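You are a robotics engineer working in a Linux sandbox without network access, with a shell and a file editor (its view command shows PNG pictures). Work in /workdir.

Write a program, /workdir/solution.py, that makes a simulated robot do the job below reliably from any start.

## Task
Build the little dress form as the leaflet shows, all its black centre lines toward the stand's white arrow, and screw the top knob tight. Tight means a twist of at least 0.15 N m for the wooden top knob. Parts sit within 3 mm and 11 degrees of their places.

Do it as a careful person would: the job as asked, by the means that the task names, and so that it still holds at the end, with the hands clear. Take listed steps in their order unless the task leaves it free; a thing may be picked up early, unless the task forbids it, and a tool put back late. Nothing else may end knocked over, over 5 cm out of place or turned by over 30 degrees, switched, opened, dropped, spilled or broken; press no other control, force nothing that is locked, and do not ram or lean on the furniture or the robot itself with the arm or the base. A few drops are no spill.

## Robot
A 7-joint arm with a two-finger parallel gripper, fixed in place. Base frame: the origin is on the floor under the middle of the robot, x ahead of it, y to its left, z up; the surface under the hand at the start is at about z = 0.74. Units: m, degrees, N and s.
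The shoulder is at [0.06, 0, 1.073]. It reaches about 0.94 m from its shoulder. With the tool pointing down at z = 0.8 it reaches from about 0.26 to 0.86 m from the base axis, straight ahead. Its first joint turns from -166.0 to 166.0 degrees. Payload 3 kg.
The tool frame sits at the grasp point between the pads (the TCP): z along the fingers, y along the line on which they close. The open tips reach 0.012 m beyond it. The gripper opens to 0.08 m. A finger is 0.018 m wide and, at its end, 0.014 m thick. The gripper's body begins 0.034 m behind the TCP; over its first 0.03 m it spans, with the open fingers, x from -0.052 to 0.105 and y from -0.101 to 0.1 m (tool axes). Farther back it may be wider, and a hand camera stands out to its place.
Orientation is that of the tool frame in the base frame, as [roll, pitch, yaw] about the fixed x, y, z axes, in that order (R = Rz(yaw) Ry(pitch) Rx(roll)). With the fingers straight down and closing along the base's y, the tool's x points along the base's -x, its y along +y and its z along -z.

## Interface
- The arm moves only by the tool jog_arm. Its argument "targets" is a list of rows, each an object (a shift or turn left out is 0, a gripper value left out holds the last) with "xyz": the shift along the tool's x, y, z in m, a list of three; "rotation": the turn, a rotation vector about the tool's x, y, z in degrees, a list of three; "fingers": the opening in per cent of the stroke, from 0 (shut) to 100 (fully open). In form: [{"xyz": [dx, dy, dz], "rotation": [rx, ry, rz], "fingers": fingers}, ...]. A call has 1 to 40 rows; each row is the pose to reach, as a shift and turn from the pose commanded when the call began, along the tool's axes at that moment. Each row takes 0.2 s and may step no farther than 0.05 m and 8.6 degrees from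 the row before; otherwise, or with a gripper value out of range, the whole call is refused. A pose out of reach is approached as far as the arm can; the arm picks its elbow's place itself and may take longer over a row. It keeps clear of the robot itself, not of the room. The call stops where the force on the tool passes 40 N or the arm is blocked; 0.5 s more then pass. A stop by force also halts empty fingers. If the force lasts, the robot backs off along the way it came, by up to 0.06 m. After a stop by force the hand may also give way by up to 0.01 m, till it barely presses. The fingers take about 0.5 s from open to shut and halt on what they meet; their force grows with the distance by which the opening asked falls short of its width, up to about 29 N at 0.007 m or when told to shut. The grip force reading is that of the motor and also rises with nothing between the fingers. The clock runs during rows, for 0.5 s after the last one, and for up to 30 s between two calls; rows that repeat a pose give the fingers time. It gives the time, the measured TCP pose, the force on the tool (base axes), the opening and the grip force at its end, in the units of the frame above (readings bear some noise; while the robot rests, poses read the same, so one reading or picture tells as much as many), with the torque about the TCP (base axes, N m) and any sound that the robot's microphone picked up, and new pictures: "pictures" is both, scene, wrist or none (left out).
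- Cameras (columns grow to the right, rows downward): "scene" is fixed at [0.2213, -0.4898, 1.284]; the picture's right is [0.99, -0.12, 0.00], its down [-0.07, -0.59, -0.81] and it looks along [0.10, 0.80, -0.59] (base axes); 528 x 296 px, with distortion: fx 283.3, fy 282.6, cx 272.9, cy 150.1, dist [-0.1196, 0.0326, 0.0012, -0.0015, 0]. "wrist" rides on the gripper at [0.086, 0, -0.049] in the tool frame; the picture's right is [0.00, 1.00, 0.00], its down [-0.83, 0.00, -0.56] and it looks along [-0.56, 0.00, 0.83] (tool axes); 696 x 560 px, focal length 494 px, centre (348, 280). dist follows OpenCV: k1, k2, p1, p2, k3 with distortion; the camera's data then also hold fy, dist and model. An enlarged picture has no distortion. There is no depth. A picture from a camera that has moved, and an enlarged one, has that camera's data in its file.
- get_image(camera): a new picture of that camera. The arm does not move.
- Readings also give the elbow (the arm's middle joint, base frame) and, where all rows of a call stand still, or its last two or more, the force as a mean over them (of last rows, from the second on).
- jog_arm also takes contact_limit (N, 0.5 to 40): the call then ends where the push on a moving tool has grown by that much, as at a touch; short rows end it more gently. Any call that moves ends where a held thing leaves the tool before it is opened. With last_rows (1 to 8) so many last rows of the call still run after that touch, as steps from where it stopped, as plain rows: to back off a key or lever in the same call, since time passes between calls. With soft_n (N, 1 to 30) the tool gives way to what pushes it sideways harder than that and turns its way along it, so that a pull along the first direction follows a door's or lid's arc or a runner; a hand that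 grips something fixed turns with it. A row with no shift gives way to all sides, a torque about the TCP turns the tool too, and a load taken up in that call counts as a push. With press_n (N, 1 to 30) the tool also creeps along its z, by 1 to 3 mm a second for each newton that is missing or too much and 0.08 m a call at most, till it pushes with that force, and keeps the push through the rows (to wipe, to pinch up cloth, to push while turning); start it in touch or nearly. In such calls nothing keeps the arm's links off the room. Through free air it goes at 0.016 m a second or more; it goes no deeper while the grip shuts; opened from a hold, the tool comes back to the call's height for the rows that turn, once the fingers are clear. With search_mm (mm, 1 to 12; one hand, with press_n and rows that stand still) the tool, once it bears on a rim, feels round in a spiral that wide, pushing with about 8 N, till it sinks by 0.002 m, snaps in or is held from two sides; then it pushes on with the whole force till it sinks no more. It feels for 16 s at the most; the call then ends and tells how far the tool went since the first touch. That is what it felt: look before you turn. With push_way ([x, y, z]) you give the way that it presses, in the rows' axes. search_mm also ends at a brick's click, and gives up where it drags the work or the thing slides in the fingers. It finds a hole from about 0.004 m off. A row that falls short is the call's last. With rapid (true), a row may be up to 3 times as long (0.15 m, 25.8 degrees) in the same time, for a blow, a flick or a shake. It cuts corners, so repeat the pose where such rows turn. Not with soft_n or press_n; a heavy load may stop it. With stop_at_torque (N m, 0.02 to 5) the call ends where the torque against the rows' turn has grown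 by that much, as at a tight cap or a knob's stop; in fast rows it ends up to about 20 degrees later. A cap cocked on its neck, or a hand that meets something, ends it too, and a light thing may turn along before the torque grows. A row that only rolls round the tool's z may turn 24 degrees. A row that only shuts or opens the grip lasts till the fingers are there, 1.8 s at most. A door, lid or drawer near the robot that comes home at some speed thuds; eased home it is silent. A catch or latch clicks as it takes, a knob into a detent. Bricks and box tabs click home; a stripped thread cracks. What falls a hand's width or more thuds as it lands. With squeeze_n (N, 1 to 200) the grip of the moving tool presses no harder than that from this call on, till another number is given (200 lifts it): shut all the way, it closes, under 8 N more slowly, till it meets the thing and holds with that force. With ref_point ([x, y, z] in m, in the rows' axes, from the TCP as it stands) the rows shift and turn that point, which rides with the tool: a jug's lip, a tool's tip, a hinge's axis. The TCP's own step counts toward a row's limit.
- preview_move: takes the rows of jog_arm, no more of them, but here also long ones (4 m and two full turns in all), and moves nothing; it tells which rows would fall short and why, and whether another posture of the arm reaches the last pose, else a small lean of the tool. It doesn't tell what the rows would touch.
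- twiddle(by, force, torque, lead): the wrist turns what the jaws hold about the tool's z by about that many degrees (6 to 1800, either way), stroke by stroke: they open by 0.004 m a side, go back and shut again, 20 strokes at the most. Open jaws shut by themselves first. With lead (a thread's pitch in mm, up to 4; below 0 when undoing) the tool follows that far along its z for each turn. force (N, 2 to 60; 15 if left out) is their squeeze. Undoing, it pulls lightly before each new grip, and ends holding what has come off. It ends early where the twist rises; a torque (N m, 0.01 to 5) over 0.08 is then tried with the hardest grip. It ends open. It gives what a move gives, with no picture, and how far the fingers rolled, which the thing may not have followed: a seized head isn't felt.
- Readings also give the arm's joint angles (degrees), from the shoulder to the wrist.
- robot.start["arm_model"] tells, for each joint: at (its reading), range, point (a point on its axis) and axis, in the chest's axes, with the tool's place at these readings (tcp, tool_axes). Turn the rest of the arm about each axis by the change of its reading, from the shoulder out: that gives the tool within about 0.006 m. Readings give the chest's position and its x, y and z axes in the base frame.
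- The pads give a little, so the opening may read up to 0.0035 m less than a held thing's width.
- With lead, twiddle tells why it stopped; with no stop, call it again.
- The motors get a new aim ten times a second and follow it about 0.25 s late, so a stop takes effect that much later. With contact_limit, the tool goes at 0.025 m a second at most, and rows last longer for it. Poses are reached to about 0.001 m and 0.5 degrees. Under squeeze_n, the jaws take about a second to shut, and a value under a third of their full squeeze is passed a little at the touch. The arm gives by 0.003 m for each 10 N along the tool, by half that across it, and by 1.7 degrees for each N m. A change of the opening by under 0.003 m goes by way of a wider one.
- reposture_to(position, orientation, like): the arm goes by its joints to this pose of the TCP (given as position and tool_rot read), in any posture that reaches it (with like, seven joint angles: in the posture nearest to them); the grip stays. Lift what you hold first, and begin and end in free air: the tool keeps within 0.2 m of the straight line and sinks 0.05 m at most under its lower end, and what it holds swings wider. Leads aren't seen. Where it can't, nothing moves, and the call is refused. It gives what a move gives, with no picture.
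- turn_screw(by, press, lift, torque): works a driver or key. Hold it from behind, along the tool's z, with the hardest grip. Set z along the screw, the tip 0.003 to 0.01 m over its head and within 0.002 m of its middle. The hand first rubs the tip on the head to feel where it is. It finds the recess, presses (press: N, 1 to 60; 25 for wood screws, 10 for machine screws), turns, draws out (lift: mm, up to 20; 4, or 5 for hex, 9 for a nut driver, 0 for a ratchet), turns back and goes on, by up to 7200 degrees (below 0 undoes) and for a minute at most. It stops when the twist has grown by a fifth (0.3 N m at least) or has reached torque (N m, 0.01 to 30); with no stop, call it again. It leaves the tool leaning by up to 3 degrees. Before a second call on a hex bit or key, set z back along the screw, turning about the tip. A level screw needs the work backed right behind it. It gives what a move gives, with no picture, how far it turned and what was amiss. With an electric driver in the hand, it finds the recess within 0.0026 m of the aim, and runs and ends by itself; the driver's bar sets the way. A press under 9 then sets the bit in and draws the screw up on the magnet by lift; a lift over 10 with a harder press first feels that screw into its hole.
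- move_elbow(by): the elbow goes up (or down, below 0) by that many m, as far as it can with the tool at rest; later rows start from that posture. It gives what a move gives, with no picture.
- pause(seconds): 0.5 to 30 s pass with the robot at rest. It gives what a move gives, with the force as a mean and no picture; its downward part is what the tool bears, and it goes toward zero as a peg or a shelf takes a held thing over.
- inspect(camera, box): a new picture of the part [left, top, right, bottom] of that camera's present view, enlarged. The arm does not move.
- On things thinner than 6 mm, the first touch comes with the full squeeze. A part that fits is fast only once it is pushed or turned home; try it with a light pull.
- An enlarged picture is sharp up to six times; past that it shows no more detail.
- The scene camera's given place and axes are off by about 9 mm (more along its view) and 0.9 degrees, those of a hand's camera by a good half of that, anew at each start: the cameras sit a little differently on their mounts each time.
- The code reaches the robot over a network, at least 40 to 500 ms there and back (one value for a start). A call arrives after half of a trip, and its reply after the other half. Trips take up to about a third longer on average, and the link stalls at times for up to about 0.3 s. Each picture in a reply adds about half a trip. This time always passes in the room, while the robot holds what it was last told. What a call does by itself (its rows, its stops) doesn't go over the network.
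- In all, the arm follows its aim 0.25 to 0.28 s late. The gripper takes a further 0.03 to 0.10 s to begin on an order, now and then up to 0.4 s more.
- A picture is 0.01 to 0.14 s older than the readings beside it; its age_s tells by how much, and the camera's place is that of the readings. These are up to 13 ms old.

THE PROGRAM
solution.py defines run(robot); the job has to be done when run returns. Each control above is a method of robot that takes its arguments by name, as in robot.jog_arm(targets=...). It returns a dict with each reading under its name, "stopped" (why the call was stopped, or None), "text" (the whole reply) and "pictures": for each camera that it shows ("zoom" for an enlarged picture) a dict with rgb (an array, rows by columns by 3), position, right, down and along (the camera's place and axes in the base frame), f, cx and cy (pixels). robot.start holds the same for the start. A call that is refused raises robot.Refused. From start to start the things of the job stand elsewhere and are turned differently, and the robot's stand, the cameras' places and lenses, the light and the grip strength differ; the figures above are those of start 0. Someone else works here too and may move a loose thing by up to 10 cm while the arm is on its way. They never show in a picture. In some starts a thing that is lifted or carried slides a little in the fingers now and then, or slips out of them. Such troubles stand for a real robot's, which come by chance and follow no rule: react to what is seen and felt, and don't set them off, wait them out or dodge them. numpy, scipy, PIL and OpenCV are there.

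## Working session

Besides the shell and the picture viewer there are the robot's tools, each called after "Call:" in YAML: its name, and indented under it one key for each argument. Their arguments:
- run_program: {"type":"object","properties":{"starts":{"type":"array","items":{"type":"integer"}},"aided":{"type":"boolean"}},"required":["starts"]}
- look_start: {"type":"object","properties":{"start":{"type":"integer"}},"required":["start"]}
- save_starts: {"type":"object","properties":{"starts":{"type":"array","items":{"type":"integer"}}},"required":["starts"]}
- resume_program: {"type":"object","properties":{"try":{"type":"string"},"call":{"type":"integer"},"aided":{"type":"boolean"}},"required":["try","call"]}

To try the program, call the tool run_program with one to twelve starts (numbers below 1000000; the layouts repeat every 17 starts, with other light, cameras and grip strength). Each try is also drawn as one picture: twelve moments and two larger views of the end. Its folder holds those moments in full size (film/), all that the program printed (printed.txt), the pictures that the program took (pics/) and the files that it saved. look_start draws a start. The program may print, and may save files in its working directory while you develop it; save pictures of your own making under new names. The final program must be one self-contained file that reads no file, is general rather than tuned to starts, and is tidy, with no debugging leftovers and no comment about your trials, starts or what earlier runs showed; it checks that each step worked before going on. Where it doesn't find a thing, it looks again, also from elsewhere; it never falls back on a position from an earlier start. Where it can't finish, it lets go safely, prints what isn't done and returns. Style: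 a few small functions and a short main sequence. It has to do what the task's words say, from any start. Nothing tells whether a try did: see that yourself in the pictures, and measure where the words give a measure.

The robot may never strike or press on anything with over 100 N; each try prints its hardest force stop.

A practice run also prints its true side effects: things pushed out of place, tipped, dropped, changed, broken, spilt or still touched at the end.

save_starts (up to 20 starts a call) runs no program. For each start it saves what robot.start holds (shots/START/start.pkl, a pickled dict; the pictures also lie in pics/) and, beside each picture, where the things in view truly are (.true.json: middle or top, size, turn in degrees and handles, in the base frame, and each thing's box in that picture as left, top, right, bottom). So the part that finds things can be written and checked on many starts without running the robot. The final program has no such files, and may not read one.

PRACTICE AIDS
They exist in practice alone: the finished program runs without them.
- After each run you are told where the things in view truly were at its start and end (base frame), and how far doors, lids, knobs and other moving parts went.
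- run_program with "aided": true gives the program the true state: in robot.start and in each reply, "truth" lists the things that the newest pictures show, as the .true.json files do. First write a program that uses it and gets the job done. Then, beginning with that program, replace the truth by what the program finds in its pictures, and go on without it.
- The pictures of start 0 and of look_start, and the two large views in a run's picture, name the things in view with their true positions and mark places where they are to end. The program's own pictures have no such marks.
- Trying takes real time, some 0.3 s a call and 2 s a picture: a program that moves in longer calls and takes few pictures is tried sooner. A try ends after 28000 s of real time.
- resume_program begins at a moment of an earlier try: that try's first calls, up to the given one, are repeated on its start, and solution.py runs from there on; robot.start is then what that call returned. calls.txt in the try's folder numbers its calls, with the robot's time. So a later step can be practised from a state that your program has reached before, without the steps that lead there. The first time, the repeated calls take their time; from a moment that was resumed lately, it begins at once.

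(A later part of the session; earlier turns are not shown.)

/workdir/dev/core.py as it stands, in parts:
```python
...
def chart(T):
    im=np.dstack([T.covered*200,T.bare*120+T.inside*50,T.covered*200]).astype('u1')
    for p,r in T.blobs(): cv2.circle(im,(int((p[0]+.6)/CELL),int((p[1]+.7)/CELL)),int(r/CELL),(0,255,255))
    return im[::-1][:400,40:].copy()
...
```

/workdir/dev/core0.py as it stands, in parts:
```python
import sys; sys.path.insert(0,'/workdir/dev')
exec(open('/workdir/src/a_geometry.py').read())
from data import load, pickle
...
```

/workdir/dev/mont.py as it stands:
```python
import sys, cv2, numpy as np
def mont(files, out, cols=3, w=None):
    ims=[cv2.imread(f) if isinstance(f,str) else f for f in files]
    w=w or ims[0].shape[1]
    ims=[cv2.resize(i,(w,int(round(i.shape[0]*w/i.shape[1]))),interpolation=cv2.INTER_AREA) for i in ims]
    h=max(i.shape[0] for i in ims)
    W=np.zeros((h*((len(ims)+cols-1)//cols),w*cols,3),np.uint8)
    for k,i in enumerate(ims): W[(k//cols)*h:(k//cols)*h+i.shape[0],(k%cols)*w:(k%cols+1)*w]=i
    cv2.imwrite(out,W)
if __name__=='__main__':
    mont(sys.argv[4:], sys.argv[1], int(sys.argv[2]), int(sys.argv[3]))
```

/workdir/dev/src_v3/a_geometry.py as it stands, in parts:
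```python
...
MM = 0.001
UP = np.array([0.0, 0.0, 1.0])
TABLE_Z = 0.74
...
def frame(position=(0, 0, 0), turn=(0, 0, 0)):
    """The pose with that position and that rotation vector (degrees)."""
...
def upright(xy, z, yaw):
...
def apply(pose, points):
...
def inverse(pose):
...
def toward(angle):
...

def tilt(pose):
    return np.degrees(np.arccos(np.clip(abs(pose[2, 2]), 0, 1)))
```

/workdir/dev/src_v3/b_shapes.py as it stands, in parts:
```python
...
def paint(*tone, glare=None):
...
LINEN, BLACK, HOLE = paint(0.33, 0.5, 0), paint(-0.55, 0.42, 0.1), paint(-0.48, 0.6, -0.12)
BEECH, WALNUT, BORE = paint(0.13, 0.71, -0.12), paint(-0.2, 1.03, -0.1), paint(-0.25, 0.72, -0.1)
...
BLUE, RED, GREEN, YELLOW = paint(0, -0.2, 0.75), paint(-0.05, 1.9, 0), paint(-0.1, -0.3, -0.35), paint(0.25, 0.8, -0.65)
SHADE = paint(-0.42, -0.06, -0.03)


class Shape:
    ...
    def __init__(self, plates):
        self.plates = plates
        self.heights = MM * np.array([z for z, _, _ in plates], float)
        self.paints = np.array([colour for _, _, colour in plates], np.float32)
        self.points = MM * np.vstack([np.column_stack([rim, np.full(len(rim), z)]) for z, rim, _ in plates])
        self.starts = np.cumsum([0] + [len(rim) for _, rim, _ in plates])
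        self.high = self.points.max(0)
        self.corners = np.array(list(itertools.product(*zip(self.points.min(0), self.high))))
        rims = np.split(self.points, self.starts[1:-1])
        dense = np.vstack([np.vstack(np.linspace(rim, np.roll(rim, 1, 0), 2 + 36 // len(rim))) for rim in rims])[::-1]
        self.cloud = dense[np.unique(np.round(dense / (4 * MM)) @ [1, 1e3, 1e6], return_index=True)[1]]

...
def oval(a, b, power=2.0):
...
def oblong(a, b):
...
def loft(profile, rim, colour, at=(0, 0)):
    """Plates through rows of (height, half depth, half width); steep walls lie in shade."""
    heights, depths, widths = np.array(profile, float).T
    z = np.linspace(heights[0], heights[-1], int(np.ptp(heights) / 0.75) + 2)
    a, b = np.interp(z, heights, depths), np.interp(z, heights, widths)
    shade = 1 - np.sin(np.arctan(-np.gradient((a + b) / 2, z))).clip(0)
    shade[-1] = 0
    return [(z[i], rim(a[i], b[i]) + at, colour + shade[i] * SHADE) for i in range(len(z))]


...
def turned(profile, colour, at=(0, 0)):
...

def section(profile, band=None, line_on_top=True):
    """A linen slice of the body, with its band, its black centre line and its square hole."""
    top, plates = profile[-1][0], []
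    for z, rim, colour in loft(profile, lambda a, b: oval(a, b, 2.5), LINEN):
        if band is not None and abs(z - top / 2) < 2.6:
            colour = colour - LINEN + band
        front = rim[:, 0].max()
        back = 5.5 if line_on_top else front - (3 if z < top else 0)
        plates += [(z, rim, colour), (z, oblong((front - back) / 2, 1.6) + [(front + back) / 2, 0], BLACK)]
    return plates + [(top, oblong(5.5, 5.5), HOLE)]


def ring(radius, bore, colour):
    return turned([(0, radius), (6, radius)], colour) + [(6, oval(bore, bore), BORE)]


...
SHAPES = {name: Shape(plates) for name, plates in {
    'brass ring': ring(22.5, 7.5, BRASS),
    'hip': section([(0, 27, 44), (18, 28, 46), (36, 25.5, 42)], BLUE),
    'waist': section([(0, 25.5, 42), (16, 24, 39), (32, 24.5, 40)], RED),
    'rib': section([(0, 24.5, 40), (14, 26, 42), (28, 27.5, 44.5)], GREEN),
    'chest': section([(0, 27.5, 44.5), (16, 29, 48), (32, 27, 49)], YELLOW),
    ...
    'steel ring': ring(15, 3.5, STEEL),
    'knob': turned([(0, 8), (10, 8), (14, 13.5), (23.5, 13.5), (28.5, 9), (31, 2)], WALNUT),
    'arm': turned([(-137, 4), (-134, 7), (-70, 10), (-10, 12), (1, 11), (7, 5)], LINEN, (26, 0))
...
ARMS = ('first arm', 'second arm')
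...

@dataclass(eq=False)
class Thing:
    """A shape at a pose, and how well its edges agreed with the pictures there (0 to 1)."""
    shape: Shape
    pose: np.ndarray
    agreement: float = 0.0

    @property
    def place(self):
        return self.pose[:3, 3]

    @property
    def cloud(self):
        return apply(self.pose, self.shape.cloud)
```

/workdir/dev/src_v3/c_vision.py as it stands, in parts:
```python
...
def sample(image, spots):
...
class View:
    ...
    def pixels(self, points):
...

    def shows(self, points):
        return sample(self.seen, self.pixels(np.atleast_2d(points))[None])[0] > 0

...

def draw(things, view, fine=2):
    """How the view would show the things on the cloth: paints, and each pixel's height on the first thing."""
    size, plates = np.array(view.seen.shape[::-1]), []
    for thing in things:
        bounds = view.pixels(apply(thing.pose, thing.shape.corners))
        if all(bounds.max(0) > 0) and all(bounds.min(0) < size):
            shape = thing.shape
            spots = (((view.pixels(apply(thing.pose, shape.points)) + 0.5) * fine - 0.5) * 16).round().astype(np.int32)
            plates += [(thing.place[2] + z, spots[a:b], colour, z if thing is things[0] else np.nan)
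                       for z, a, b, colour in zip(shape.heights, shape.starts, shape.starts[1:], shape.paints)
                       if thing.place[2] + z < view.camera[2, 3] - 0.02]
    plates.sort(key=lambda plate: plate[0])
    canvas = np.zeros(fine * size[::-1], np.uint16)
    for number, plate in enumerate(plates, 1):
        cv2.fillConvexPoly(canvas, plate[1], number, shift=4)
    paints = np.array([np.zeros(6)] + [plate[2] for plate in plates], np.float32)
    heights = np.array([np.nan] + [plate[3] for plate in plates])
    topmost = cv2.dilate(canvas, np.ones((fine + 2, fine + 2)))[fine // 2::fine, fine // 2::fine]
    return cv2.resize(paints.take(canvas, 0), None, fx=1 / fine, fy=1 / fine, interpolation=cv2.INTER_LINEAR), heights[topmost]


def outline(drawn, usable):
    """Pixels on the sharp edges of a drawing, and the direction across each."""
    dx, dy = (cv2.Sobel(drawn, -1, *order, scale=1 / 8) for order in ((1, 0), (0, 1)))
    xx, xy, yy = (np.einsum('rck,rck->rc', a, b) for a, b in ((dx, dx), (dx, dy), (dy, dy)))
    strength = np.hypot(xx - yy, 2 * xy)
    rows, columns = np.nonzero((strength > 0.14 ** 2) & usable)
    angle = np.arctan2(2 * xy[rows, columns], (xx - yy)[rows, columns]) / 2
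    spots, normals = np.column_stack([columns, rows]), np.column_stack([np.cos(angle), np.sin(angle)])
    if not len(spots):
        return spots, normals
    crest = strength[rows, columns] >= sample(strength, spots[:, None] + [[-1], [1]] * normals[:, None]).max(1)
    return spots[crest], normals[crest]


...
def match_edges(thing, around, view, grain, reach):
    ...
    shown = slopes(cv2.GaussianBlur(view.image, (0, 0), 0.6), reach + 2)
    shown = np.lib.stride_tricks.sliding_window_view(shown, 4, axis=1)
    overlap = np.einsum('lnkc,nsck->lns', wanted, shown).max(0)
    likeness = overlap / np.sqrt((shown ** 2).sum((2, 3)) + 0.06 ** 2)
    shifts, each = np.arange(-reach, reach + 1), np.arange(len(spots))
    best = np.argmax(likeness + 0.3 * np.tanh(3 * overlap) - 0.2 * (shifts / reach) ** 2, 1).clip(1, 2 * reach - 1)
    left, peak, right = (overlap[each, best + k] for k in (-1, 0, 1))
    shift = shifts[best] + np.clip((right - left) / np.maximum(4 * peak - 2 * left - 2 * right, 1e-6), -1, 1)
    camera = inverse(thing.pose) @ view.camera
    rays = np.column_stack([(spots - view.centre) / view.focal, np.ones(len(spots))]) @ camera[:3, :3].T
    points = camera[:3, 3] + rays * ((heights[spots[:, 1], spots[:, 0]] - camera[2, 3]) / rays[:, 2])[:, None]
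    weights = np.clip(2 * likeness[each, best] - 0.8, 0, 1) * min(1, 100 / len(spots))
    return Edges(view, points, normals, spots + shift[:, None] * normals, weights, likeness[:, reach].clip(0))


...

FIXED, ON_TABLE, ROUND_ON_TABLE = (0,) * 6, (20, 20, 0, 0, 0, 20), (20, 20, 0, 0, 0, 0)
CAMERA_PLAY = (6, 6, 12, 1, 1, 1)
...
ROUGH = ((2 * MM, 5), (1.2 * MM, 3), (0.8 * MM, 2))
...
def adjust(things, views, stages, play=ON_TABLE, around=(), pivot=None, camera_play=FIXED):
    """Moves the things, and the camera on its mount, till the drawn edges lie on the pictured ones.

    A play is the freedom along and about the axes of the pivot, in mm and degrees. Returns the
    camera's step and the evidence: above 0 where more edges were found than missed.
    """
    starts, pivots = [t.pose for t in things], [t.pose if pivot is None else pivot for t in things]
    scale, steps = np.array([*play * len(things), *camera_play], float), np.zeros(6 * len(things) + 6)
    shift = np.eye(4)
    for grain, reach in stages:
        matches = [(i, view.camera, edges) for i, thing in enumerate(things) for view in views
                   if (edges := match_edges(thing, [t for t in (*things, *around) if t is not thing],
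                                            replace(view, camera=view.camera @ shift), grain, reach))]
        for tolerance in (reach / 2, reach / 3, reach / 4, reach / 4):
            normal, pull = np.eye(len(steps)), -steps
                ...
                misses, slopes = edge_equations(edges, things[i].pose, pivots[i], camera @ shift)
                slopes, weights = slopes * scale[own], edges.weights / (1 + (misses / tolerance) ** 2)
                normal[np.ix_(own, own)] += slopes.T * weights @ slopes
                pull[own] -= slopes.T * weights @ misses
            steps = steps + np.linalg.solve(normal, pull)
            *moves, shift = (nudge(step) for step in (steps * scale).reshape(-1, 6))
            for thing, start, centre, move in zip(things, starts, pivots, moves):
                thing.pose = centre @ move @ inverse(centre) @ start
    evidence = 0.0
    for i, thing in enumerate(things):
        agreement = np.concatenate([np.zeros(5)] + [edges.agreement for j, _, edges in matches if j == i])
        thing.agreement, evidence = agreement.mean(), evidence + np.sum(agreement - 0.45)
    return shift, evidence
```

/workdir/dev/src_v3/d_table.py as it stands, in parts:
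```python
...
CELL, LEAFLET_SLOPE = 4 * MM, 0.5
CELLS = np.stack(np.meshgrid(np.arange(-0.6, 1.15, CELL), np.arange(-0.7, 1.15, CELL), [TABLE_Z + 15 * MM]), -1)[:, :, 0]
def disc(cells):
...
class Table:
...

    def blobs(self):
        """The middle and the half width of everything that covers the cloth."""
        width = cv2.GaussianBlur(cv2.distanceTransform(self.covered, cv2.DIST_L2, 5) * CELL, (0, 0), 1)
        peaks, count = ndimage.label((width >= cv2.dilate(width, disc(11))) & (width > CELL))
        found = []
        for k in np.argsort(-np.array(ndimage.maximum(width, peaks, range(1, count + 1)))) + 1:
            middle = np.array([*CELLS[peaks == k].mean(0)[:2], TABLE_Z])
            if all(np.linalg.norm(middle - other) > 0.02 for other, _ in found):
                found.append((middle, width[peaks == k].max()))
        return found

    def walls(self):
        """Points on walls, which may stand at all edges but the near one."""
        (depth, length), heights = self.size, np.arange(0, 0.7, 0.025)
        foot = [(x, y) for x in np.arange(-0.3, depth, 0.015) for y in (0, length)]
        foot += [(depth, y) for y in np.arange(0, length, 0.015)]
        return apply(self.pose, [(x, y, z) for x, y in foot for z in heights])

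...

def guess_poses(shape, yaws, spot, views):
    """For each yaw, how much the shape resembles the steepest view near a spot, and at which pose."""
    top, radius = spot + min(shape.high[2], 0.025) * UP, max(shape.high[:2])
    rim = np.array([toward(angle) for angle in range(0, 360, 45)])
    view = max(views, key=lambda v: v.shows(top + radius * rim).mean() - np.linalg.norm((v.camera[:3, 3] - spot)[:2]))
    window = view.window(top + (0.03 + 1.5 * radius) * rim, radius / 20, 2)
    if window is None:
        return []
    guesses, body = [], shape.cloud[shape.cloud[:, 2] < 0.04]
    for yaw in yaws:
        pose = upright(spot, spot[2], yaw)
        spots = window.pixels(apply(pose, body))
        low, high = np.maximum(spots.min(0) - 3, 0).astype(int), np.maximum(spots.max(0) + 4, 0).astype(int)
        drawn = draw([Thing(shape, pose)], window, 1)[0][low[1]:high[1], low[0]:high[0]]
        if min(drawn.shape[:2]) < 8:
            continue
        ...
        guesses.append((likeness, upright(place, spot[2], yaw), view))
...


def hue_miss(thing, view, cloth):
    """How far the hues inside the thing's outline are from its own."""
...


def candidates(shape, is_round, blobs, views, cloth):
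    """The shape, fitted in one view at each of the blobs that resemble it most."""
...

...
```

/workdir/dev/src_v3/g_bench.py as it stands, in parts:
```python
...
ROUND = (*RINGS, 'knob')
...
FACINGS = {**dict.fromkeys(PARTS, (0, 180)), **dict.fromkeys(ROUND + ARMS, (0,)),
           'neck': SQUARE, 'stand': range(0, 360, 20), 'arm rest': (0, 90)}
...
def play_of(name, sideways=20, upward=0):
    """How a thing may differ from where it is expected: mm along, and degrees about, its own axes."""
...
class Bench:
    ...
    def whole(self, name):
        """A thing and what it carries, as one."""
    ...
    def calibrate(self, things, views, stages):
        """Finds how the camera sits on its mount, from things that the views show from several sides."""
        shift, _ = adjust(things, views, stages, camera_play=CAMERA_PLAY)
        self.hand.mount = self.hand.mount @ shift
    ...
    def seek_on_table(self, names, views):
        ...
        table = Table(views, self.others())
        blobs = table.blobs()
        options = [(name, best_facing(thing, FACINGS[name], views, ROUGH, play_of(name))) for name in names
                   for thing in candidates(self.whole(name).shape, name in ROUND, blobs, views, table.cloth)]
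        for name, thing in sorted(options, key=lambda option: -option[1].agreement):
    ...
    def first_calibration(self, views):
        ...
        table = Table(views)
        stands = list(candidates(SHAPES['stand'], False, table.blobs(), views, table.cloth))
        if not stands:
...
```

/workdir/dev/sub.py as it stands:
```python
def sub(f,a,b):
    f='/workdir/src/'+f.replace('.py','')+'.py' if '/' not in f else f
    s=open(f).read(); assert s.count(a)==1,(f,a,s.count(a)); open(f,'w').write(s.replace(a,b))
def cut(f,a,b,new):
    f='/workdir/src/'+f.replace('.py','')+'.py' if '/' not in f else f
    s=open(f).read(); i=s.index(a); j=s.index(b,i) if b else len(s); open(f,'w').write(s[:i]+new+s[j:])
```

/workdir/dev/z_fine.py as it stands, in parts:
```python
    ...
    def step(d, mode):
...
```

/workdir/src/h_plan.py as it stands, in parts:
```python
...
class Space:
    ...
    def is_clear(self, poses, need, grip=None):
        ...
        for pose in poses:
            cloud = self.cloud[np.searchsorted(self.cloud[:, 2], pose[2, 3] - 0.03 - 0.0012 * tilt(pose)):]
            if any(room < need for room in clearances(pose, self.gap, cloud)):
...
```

View /workdir/m.png

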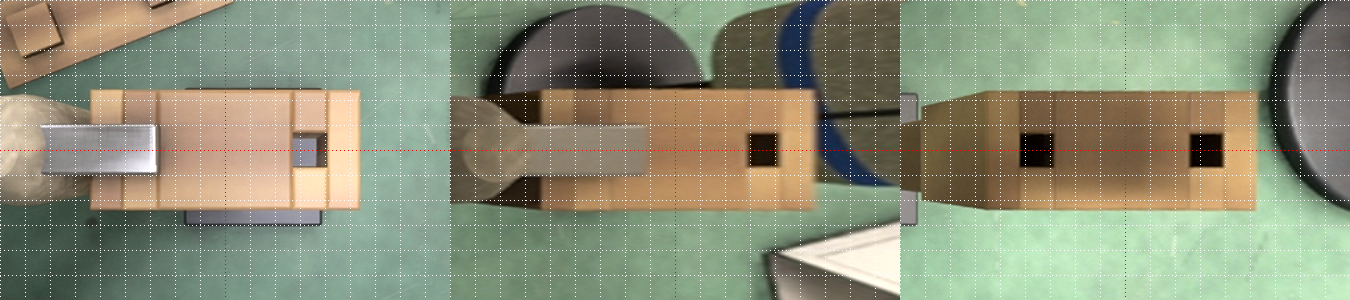

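```bash
cd /workdir && cp -r src dev/src_v4 && python3 - <<'E'
import sys; sys.path.insert(0,'dev')
from sub import *
# geometry
cut('a_geometry','def tilt(pose):',None,'''def tilt(pose):
    return np.degrees(np.arccos(np.clip(pose[2, 2], -1, 1)))
''')
sub('h_plan','0.0012 * tilt(pose)','0.0012 * (180 - tilt(pose))')
# shapes
cut('b_shapes','def section(','def ring(','''def underside(rim, colour, hole):
    return [(-0.02, hole, HOLE), (-0.01, rim, colour)]


def section(profile, band=None, line_on_top=True):
    """A linen slice of the body, with its band, its black centre line and its square hole."""
    top, hole = profile[-1][0], oblong(5.5, 5.5)
    plates = underside(oval(*profile[0][1:], 2.5), LINEN, hole)
    for z, rim, colour in loft(profile, lambda a, b: oval(a, b, 2.5), LINEN):
        if band is not None and abs(z - top / 2) < 2.6:
            colour = colour - LINEN + band
        front = rim[:, 0].max()
        back = front - 3 if z < top else 5.5 if line_on_top else front
        plates += [(z, rim, colour), (z, oblong((front - back) / 2, 1.6) + [(front + back) / 2, 0], BLACK)]
    return plates + [(top, hole, HOLE)]


''')
sub('b_shapes',"""    'knob': turned([(0, 8), (10, 8), (14, 13.5), (23.5, 13.5), (28.5, 9), (31, 2)], WALNUT),""",
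"""    'knob': underside(oval(8, 8), WALNUT, oval(3.3, 3.3))
            + turned([(0, 8), (10, 8), (14, 13.5), (23.5, 13.5), (28.5, 9), (31, 2)], WALNUT),""")
sub('b_shapes','''        self.high = self.points.max(0)
        self.corners = np.array(list(itertools.product(*zip(self.points.min(0), self.high))))''','''        self.corners = np.array(list(itertools.product(*zip(self.points.min(0), self.points.max(0)))))''')
cut('b_shapes','@dataclass(eq=False)',None,'''@dataclass(eq=False)
class Thing:
    """A shape at a pose, how well its edges agreed with the pictures there (0 to 1), and by how many more were found than missed."""
    shape: Shape
    pose: np.ndarray
    agreement: float = 0.0
    evidence: float = 0.0

    @property
    def place(self):
        return self.pose[:3, 3]

    @property
    def cloud(self):
        return apply(self.pose, self.shape.cloud)

    @property
    def middle(self):
        return self.cloud.mean(0)

    @property
    def pivot(self):
        """Upright axes about which it turns on the table."""
        return self.pose if tilt(self.pose) < 4 else frame(self.middle)

    def spun(self, angle):
        return Thing(self.shape, self.pivot @ frame(turn=[0, 0, angle]) @ inverse(self.pivot) @ self.pose)

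    def resting(self, pose):
        """The shape turned as in that pose, and set down on the origin."""
        cloud = apply(pose, self.shape.cloud)
        return Thing(self.shape, frame(-np.append(cloud.mean(0)[:2], cloud[:, 2].min())) @ pose)
''')
# drawing
cut('c_vision','def draw(','def outline','''def projected_plates(thing, view, fine):
    """Each plate's turn in the drawing, its rim in sixteenths of fine pixels, its paint and its height."""
    def rims(points):
        spots = (((view.pixels(apply(thing.pose, points)) + 0.5) * fine - 0.5) * 16).round().astype(np.int32)
        return [spots[a:b] for a, b in itertools.pairwise(shape.starts)]

    shape = thing.shape
    heights = thing.place[2] + thing.pose[2, 2] * shape.heights
    if tilt(thing.pose) < 40:
        return zip(heights, rims(shape.points), shape.paints, heights)
    eye = apply(inverse(thing.pose), view.camera[:3, 3])
    slabs = [cv2.convexHull(np.vstack(pair)) for pair in zip(rims(shape.points), rims(shape.points - PLATE * MM * UP))]
    return zip(thing.cloud[:, 2].max() - 0.001 * abs(shape.heights - eye[2]), slabs, shape.paints, heights)


def draw(things, view, fine=2):
    """How the view would show the things on the cloth: paints, and the height of each pixel of the first thing."""
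    size, plates = np.array(view.seen.shape[::-1]), []
    for thing in things:
        bounds = view.pixels(apply(thing.pose, thing.shape.corners))
        if all(bounds.max(0) > 0) and all(bounds.min(0) < size):
            plates += [(turn, rim, colour, z if thing is things[0] else np.nan)
                       for turn, rim, colour, z in projected_plates(thing, view, fine) if z < view.camera[2, 3] - 0.02]
    plates.sort(key=lambda plate: plate[0])
    canvas = np.zeros(fine * size[::-1], np.uint16)
    for number, plate in enumerate(plates, 1):
        cv2.fillConvexPoly(canvas, plate[1], number, shift=4)
    paints = np.array([np.zeros(6)] + [plate[2] for plate in plates], np.float32)
    heights = np.array([np.nan] + [plate[3] for plate in plates])
    topmost = cv2.dilate(canvas, np.ones((fine + 2, fine + 2)))[fine // 2::fine, fine // 2::fine]
    return cv2.resize(paints.take(canvas, 0), None, fx=1 / fine, fy=1 / fine, interpolation=cv2.INTER_LINEAR), heights[topmost]


''')
sub('b_shapes','int(np.ptp(heights) / 0.75)','int(np.ptp(heights) / PLATE)')
sub('b_shapes','SHADE = paint(-0.42, -0.06, -0.03)','SHADE = paint(-0.42, -0.06, -0.03)\nPLATE = 0.75')
cut('c_vision','    camera = inverse(thing.pose) @ view.camera','    weights = np.clip','''    points = apply(inverse(thing.pose), view.places(spots, heights[spots[:, 1], spots[:, 0]]))
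''')
sub('c_vision','''    def shows(self''','''    def places(self, spots, heights):
        """The points at these heights that these pixels show."""
        rays = np.column_stack([(spots - self.centre) / self.focal, np.ones(len(spots))]) @ self.camera[:3, :3].T
        return self.camera[:3, 3] + rays * ((heights - self.camera[2, 3]) / rays[:, 2])[:, None]

    def shows(self''')
sub('c_vision','''    A play is the freedom along and about the axes of the pivot, in mm and degrees. Returns the
    camera's step and the evidence: above 0 where more edges were found than missed.
''','''    A play is the freedom along and about the axes of the pivot, in mm and degrees. Returns the camera's step.
''')
sub('c_vision','[t.pose if pivot is None','[t.pivot if pivot is None')
cut('c_vision','    evidence = 0.0\n',None,'''    for i, thing in enumerate(things):
        agreement = np.concatenate([np.zeros(5)] + [edges.agreement for j, _, edges in matches if j == i])
        thing.agreement, thing.evidence = agreement.mean(), np.sum(agreement - 0.45)
    return shift
''')
sub('c_vision','FIXED, ON_TABLE, ROUND_ON_TABLE = (0,) * 6, (20, 20, 0, 0, 0, 20), (20, 20, 0, 0, 0, 0)','FIXED, ON_TABLE, TUMBLED = (0,) * 6, (20, 20, 0, 0, 0, 20), (20, 20, 10, 6, 6, 20)')
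sub('g_bench','shift, _ = adjust(','shift = adjust(')
# table
cut('d_table','    def blobs(self):','    def walls','''    def painted(self, views, colour):
        """The cells where most views show that paint."""
        votes = np.zeros(CELLS.shape[:2])
        for view in views:
            spots = view.pixels(CELLS)
            hue = sample(cv2.GaussianBlur(view.image[..., 1:], (0, 0), 1.2), spots) - self.cloth
            votes += sample(view.seen, spots) * ((np.linalg.norm(hue - colour[1:3], axis=-1) < 0.3) - 0.6)
        return (self.inside & (votes > 0)).astype(np.uint8)

''')
sub('d_table','''def guess_poses''','''def blobs_in(cells):
    """The middle and the half width of each blob in a chart."""
    width = cv2.GaussianBlur(cv2.distanceTransform(cells, cv2.DIST_L2, 5) * CELL, (0, 0), 1)
    peaks, count = ndimage.label((width >= cv2.dilate(width, disc(11))) & (width > CELL))
    found = []
    for k in np.argsort(-np.array(ndimage.maximum(width, peaks, range(1, count + 1)))) + 1:
        middle = np.array([*CELLS[peaks == k].mean(0)[:2], TABLE_Z])
        if all(np.linalg.norm(middle - other) > 0.02 for other, _ in found):
            found.append((middle, width[peaks == k].max()))
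    return found


def guess_poses''')
cut('d_table','def guess_poses','def hue_miss','''def guess_pose(model, yaws, spot, views):
    """How much a thing, standing on the origin, resembles the steepest view near a spot; the thing there; and the view."""
    cloud = model.cloud
    top, radius = spot + min(cloud[:, 2].max(), 0.025) * UP, cloud[:, :2].max()
    rim = np.array([toward(angle) for angle in range(0, 360, 45)])
    view = max(views, key=lambda v: v.shows(top + radius * rim).mean() - np.linalg.norm((v.camera[:3, 3] - spot)[:2]))
    window = view.window(top + (0.03 + 1.5 * radius) * rim, min(radius / 20, 3 * MM), 2)
    guesses = [(-1, model, view)]
    for yaw in yaws if window else []:
        pose = upright(spot, spot[2], yaw)
        spots = window.pixels(apply(pose, cloud[cloud[:, 2] < 0.06]))
        low, high = np.maximum(spots.min(0) - 3, 0).astype(int), np.maximum(spots.max(0) + 4, 0).astype(int)
        drawn = draw([Thing(model.shape, pose @ model.pose)], window, 1)[0][low[1]:high[1], low[0]:high[0]]
        if min(drawn.shape[:2]) >= 8:
            pattern = cv2.GaussianBlur(drawn[..., :3] + drawn[..., 3:], (0, 0), 0.7)
            _, likeness, _, corner = cv2.minMaxLoc(cv2.matchTemplate(window.image, pattern, cv2.TM_CCOEFF_NORMED))
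            place = window.places(window.pixels(top[None]) + corner - low, top[2])[0]
            guesses.append((likeness, Thing(model.shape, upright(place, spot[2], yaw) @ model.pose), view))
    return max(guesses, key=lambda guess: guess[0])


''')
cut('d_table','def candidates',None,'''def candidates(model, blobs, views, cloth, is_round=False):
    """A thing, standing on the origin, fitted in one view at each of the blobs that resemble it most."""
    half_width = min(np.ptp(model.cloud[model.cloud[:, 2] < 0.02, :2], axis=0)) / 2
    guesses = [guess_pose(model, range(0, 360, 360 if is_round else 12), spot, views)
               for spot, width in blobs if 0.3 < width / half_width < 1.7]
    guesses.sort(key=lambda guess: hue_miss(*guess[1:], cloth) - guess[0])
    for _, thing, view in guesses[:4]:
        adjust([thing], [view], ROUGH[:2])
        if thing.agreement > 0.25 and hue_miss(thing, view, cloth) < 0.35:
            yield thing


def best_facing(thing, facings, *fit):
    """The thing adjusted to the views, in the best of the turns in which it looks alike."""
    turns = [thing.spun(facing) for facing in facings]
    for turn in turns:
        adjust([turn], *fit)
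    return max(turns, key=lambda turn: turn.evidence)
''')
sub('g_bench','''        blobs = table.blobs()
        options = [(name, best_facing(thing, FACINGS[name], views, ROUGH, play_of(name))) for name in names
                   for thing in candidates(self.whole(name).shape, name in ROUND, blobs, views, table.cloth)]''','''        blobs = blobs_in(table.covered)
        options = [(name, best_facing(thing, FACINGS[name], views, ROUGH)) for name in names if name not in ARMS
                   for thing in candidates(Thing(self.whole(name).shape, np.eye(4)), blobs, views, table.cloth, name in ROUND)]''')
sub('g_bench',"candidates(SHAPES['stand'], False, table.blobs(), views, table.cloth)","candidates(Thing(SHAPES['stand'], np.eye(4)), blobs_in(table.covered), views, table.cloth)")
E
grep -n "\.high\|play_of" src/*.py; python3 --version; sed -i 's/for p,r in T.blobs()/for p,r in blobs_in(T.covered)/' dev/core.py
```

```text
src/g_bench.py:41:def play_of(name, sideways=20, upward=0):
src/g_bench.py:131:        thing = best_facing(self.whole(name), facings, views, FINE, play or play_of(name), self.others(*self.group(name)), pivot)
src/g_bench.py:142:            if self.confirm(name, views, play_of(name, 0.15, 5) if carrier == 'stand' else None, None, FAINT, FACINGS[name]):
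src/h_plan.py:43:        top = 2 if name == 'ring rest' else bench.things[name].shape.high[2] / MM
Python 3.13.15
```

```bash
cd /workdir; ls; wc -l src/*.py; cat dev/build.sh; ls dev; ls runs | tail -30
```

```text
dev
lay.py
leaf.png
m.png
m_scene.png
pics
runs
shots
solution.py
src
start0
   75 src/a_geometry.py
  149 src/b_shapes.py
  186 src/c_vision.py
  143 src/d_table.py
  130 src/e_reach.py
  132 src/f_hand.py
  217 src/g_bench.py
  181 src/h_plan.py
  306 src/i_job.py
   10 src/z_run.py
 1529 total
#!/bin/bash
# build.sh [dev [RUN EVENT [extra.py]]]
cd /workdir; cat src/*.py > solution.py
if [ "$1" = dev ]; then cat dev/trace.py >> solution.py
  if [ -n "$2" ] && [ "$2" != - ]; then python3 - "$2" "$3" >> solution.py <<'PY'
import sys,pickle,base64
L=pickle.load(open(f'/workdir/runs/{sys.argv[1]}/log.pkl','rb')); st=L['events'][int(sys.argv[2])]['before']
st['homes']={}
print(f"import base64 as _b64\n_RESUME.append(_pickle.loads(_b64.b64decode({base64.b64encode(pickle.dumps(st))!r})))")
PY
  fi
  [ -n "$4" ] && cat "$4" >> solution.py
fi
python3 -m py_compile solution.py && wc -l solution.py; rm -rf __pycache__
aid1.py
aidlib.py
base.py
benches.pkl
brief.sh
build.sh
c1.py
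c2.py
cal.pkl
core.py
core0.py
data.py
exp2.py
exp3.py
exp4.py
exp5.py
exp6.py
fit.py
m1.py
m2.py
m3.py
m4.py
m5.py
m6.py
m7.py
m8.py
mont.py
mounts.pkl
n1.py
n2.py
n3.py
n4.py
n5.py
n6.py
n7.py
n8.py
reach.py
s0.pkl
show.sh
slips.py
src_v1
src_v2
src_v3
src_v4
stitch.py
sub.py
t.py
trace.py
v1.py
v2.py
v3.py
v4.py
v5.py
v6.py
v7.py
x_armviews.py
x_drop.py
x_knob.py
x_peg.py
x_probe.py
z_elbow.py
z_fine.py
z_survey.py
027_start92
027_start94
027_start96
027_start97
027_start98
028_start85
029_start88
030_start85
031_start85
032_start101
033_start85
034_start101
035_start88
036_start102
036_start115
037_start102
038_start102
039_start102
040_start103
040_start104
040_start107
040_start110
040_start112
040_start118
041_start119
041_start122
041_start123
041_start125
041_start128
041_start130
```

```bash
cd /workdir; cat src/a_geometry.py src/b_shapes.py
```

```text
"""Builds the quarter-scale dress form of the leaflet, guided by the hand camera and by touch."""
import copy
import itertools
from contextlib import suppress
from dataclasses import dataclass, replace

import cv2
import numpy as np
from scipy import ndimage
from scipy.spatial import cKDTree
from scipy.spatial.transform import Rotation

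MM = 0.001
UP = np.array([0.0, 0.0, 1.0])
TABLE_Z = 0.74
ARM_ROOT = np.array([0.06, 0.0, 1.073])


class Setback(Exception):
    """A step did not work; it may be tried again."""


# ---------------------------------------------------------------- poses (4 x 4 matrices)

def frame(position=(0, 0, 0), turn=(0, 0, 0)):
    """The pose with that position and that rotation vector (degrees)."""
    pose = np.eye(4)
    pose[:3, :3] = Rotation.from_rotvec(np.array(turn, float), degrees=True).as_matrix()
    pose[:3, 3] = position
    return pose


def upright(xy, z, yaw):
    return frame([xy[0], xy[1], z], [0, 0, yaw])


def apply(pose, points):
    return np.asarray(points, float) @ pose[:3, :3].T + pose[:3, 3]


def inverse(pose):
    return np.linalg.inv(pose)


def raised(pose, height):
    return frame(height * UP) @ pose


def turn_of(pose):
    return Rotation.from_matrix(pose[:3, :3]).as_rotvec(degrees=True)


def bearing(vector):
    return np.degrees(np.arctan2(vector[1], vector[0]))


def toward(angle):
    return np.array([np.cos(np.radians(angle)), np.sin(np.radians(angle)), 0.0])


def wrap(angle, low=-180.0):
    return (angle - low) % 360 + low


def distance(a, b):
    """Horizontal distance between two poses."""
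    return np.linalg.norm(a[:2, 3] - b[:2, 3])


def unit(vectors):
    return vectors / np.linalg.norm(vectors, axis=-1, keepdims=True)


def tilt(pose):
    return np.degrees(np.arccos(np.clip(pose[2, 2], -1, 1)))


# ---------------------------------------------------------------- what the things look like
# Sizes are in mm; a thing's x points to its front and its z up from its foot.
# A paint is two tones (see `tones`), relative to the table cloth: as it looks dull and in glare.

def paint(*tone, glare=None):
    return np.array([*tone, *(glare or tone)], float)


LINEN, BLACK, HOLE = paint(0.33, 0.5, 0), paint(-0.55, 0.42, 0.1), paint(-0.48, 0.6, -0.12)
BEECH, WALNUT, BORE = paint(0.13, 0.71, -0.12), paint(-0.2, 1.03, -0.1), paint(-0.25, 0.72, -0.1)
IRON, WHITE, POST = paint(-0.2, 0.37, 0.19), paint(0.47, 0.38, 0.17), paint(-0.3, 0.1, 0.05, glare=(0.2, 0.3, 0.15))
BRASS, STEEL = paint(0, 0.75, -0.5, glare=(0.6, 0.45, 0)), paint(0, 0.37, 0.17, glare=(0.55, 0.37, 0.17))
BLUE, RED, GREEN, YELLOW = paint(0, -0.2, 0.75), paint(-0.05, 1.9, 0), paint(-0.1, -0.3, -0.35), paint(0.25, 0.8, -0.65)
SHADE = paint(-0.42, -0.06, -0.03)
PLATE = 0.75


class Shape:
    """A pile of flat painted plates. Drawn from the lowest up, they hide one another rightly."""

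    def __init__(self, plates):
        self.plates = plates
        self.heights = MM * np.array([z for z, _, _ in plates], float)
        self.paints = np.array([colour for _, _, colour in plates], np.float32)
        self.points = MM * np.vstack([np.column_stack([rim, np.full(len(rim), z)]) for z, rim, _ in plates])
        self.starts = np.cumsum([0] + [len(rim) for _, rim, _ in plates])
        self.corners = np.array(list(itertools.product(*zip(self.points.min(0), self.points.max(0)))))
        rims = np.split(self.points, self.starts[1:-1])
        dense = np.vstack([np.vstack(np.linspace(rim, np.roll(rim, 1, 0), 2 + 36 // len(rim))) for rim in rims])[::-1]
        self.cloud = dense[np.unique(np.round(dense / (4 * MM)) @ [1, 1e3, 1e6], return_index=True)[1]]

    def carrying(self, loads):
        """This shape together with others, given as (shape, nearly upright pose on this one)."""
        moved = [(z + pose[2, 3] / MM, rim @ pose[:2, :2].T + z * pose[:2, 2] + pose[:2, 3] / MM, colour)
                 for shape, pose in loads for z, rim, colour in shape.plates]
        return Shape(self.plates + moved)


def oval(a, b, power=2.0):
    rays = np.array([toward(angle)[:2] for angle in range(0, 360, 10)])
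    return rays / np.sum(abs(rays) ** power, 1, keepdims=True) ** (1 / power) * [a, b]


def oblong(a, b):
    return np.array([[a, b], [-a, b], [-a, -b], [a, -b]], float)


def loft(profile, rim, colour, at=(0, 0)):
    """Plates through rows of (height, half depth, half width); steep walls lie in shade."""
    heights, depths, widths = np.array(profile, float).T
    z = np.linspace(heights[0], heights[-1], int(np.ptp(heights) / PLATE) + 2)
    a, b = np.interp(z, heights, depths), np.interp(z, heights, widths)
    shade = 1 - np.sin(np.arctan(-np.gradient((a + b) / 2, z))).clip(0)
    shade[-1] = 0
    return [(z[i], rim(a[i], b[i]) + at, colour + shade[i] * SHADE) for i in range(len(z))]


def block(a, b, low, high, colour, at=(0, 0)):
    return loft([(low, a, b), (high, a, b)], oblong, colour, at)


def turned(profile, colour, at=(0, 0)):
    return loft([(z, radius, radius) for z, radius in profile], oval, colour, at)


def underside(rim, colour, hole):
    return [(-0.02, hole, HOLE), (-0.01, rim, colour)]


def section(profile, band=None, line_on_top=True):
    """A linen slice of the body, with its band, its black centre line and its square hole."""
    top, hole = profile[-1][0], oblong(5.5, 5.5)
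    plates = underside(oval(*profile[0][1:], 2.5), LINEN, hole)
    for z, rim, colour in loft(profile, lambda a, b: oval(a, b, 2.5), LINEN):
        if band is not None and abs(z - top / 2) < 2.6:
            colour = colour - LINEN + band
        front = rim[:, 0].max()
        back = front - 3 if z < top else 5.5 if line_on_top else front
        plates += [(z, rim, colour), (z, oblong((front - back) / 2, 1.6) + [(front + back) / 2, 0], BLACK)]
    return plates + [(top, hole, HOLE)]


def ring(radius, bore, colour):
    return turned([(0, radius), (6, radius)], colour) + [(6, oval(bore, bore), BORE)]


def socket(y):
    return block(6.2, 6.2, 17, 25, BRASS, (0, y)) + [(25, oblong(3.5, 3.5) + (0, y), HOLE)]


SHAPES = {name: Shape(plates) for name, plates in {
    'brass ring': ring(22.5, 7.5, BRASS),
    'hip': section([(0, 27, 44), (18, 28, 46), (36, 25.5, 42)], BLUE),
    'waist': section([(0, 25.5, 42), (16, 24, 39), (32, 24.5, 40)], RED),
    'rib': section([(0, 24.5, 40), (14, 26, 42), (28, 27.5, 44.5)], GREEN),
    'chest': section([(0, 27.5, 44.5), (16, 29, 48), (32, 27, 49)], YELLOW),
    'shoulder': section([(0, 27, 49), (6, 26, 50), (13, 24, 55), (18, 22, 53), (24, 18, 38), (30, 14, 18)],
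                        line_on_top=False) + socket(43) + socket(-43),
    'neck': section([(0, 16, 17.5), (8, 14.5, 15), (20, 14.5, 14.5)]),
    'steel ring': ring(15, 3.5, STEEL),
    'knob': underside(oval(8, 8), WALNUT, oval(3.3, 3.3))
            + turned([(0, 8), (10, 8), (14, 13.5), (23.5, 13.5), (28.5, 9), (31, 2)], WALNUT),
    'arm': turned([(-137, 4), (-134, 7), (-70, 10), (-10, 12), (1, 11), (7, 5)], LINEN, (26, 0))
           + block(10.5, 5, 0, 3, STEEL, (6.5, 0)) + block(3, 3, -20, 0, STEEL),
    'stand': turned([(0, 66), (5, 66), (20, 10.5), (50, 10.5)], IRON)
             + [(15, np.array([[60, 0], [35, 11], [35, -11]]), WHITE)]
             + loft([(50, 5, 5), (228, 5, 5), (232, 3, 3)], oblong, POST)
             + turned([(232, 3), (246, 3), (249, 1.8)], STEEL),
    'ring rest': block(62.5, 22, 0, 2, BEECH) + block(11, 11, 2, 8, BEECH, (-32, 0)) + block(11, 11, 2, 8, BEECH, (37.5, 0)),
    'arm rest': block(34, 34, 0, 8, IRON) + block(11, 11, 8, 134, BEECH) + block(27, 12, 134, 160, BEECH),
}.items()}
ARMS = ('first arm', 'second arm')
SHAPES.update(dict.fromkeys(ARMS, SHAPES.pop('arm')))


@dataclass(eq=False)
class Thing:
    """A shape at a pose, how well its edges agreed with the pictures there (0 to 1), and by how many more were found than missed."""
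    shape: Shape
    pose: np.ndarray
    agreement: float = 0.0
    evidence: float = 0.0

    @property
    def place(self):
        return self.pose[:3, 3]

    @property
    def cloud(self):
        return apply(self.pose, self.shape.cloud)

    @property
    def middle(self):
        return self.cloud.mean(0)

    @property
    def pivot(self):
        """Upright axes about which it turns on the table."""
        return self.pose if tilt(self.pose) < 4 else frame(self.middle)

    def spun(self, angle):
        return Thing(self.shape, self.pivot @ frame(turn=[0, 0, angle]) @ inverse(self.pivot) @ self.pose)

    def resting(self, pose):
        """The shape turned as in that pose, and set down on the origin."""
        cloud = apply(pose, self.shape.cloud)
        return Thing(self.shape, frame(-np.append(cloud.mean(0)[:2], cloud[:, 2].min())) @ pose)
```

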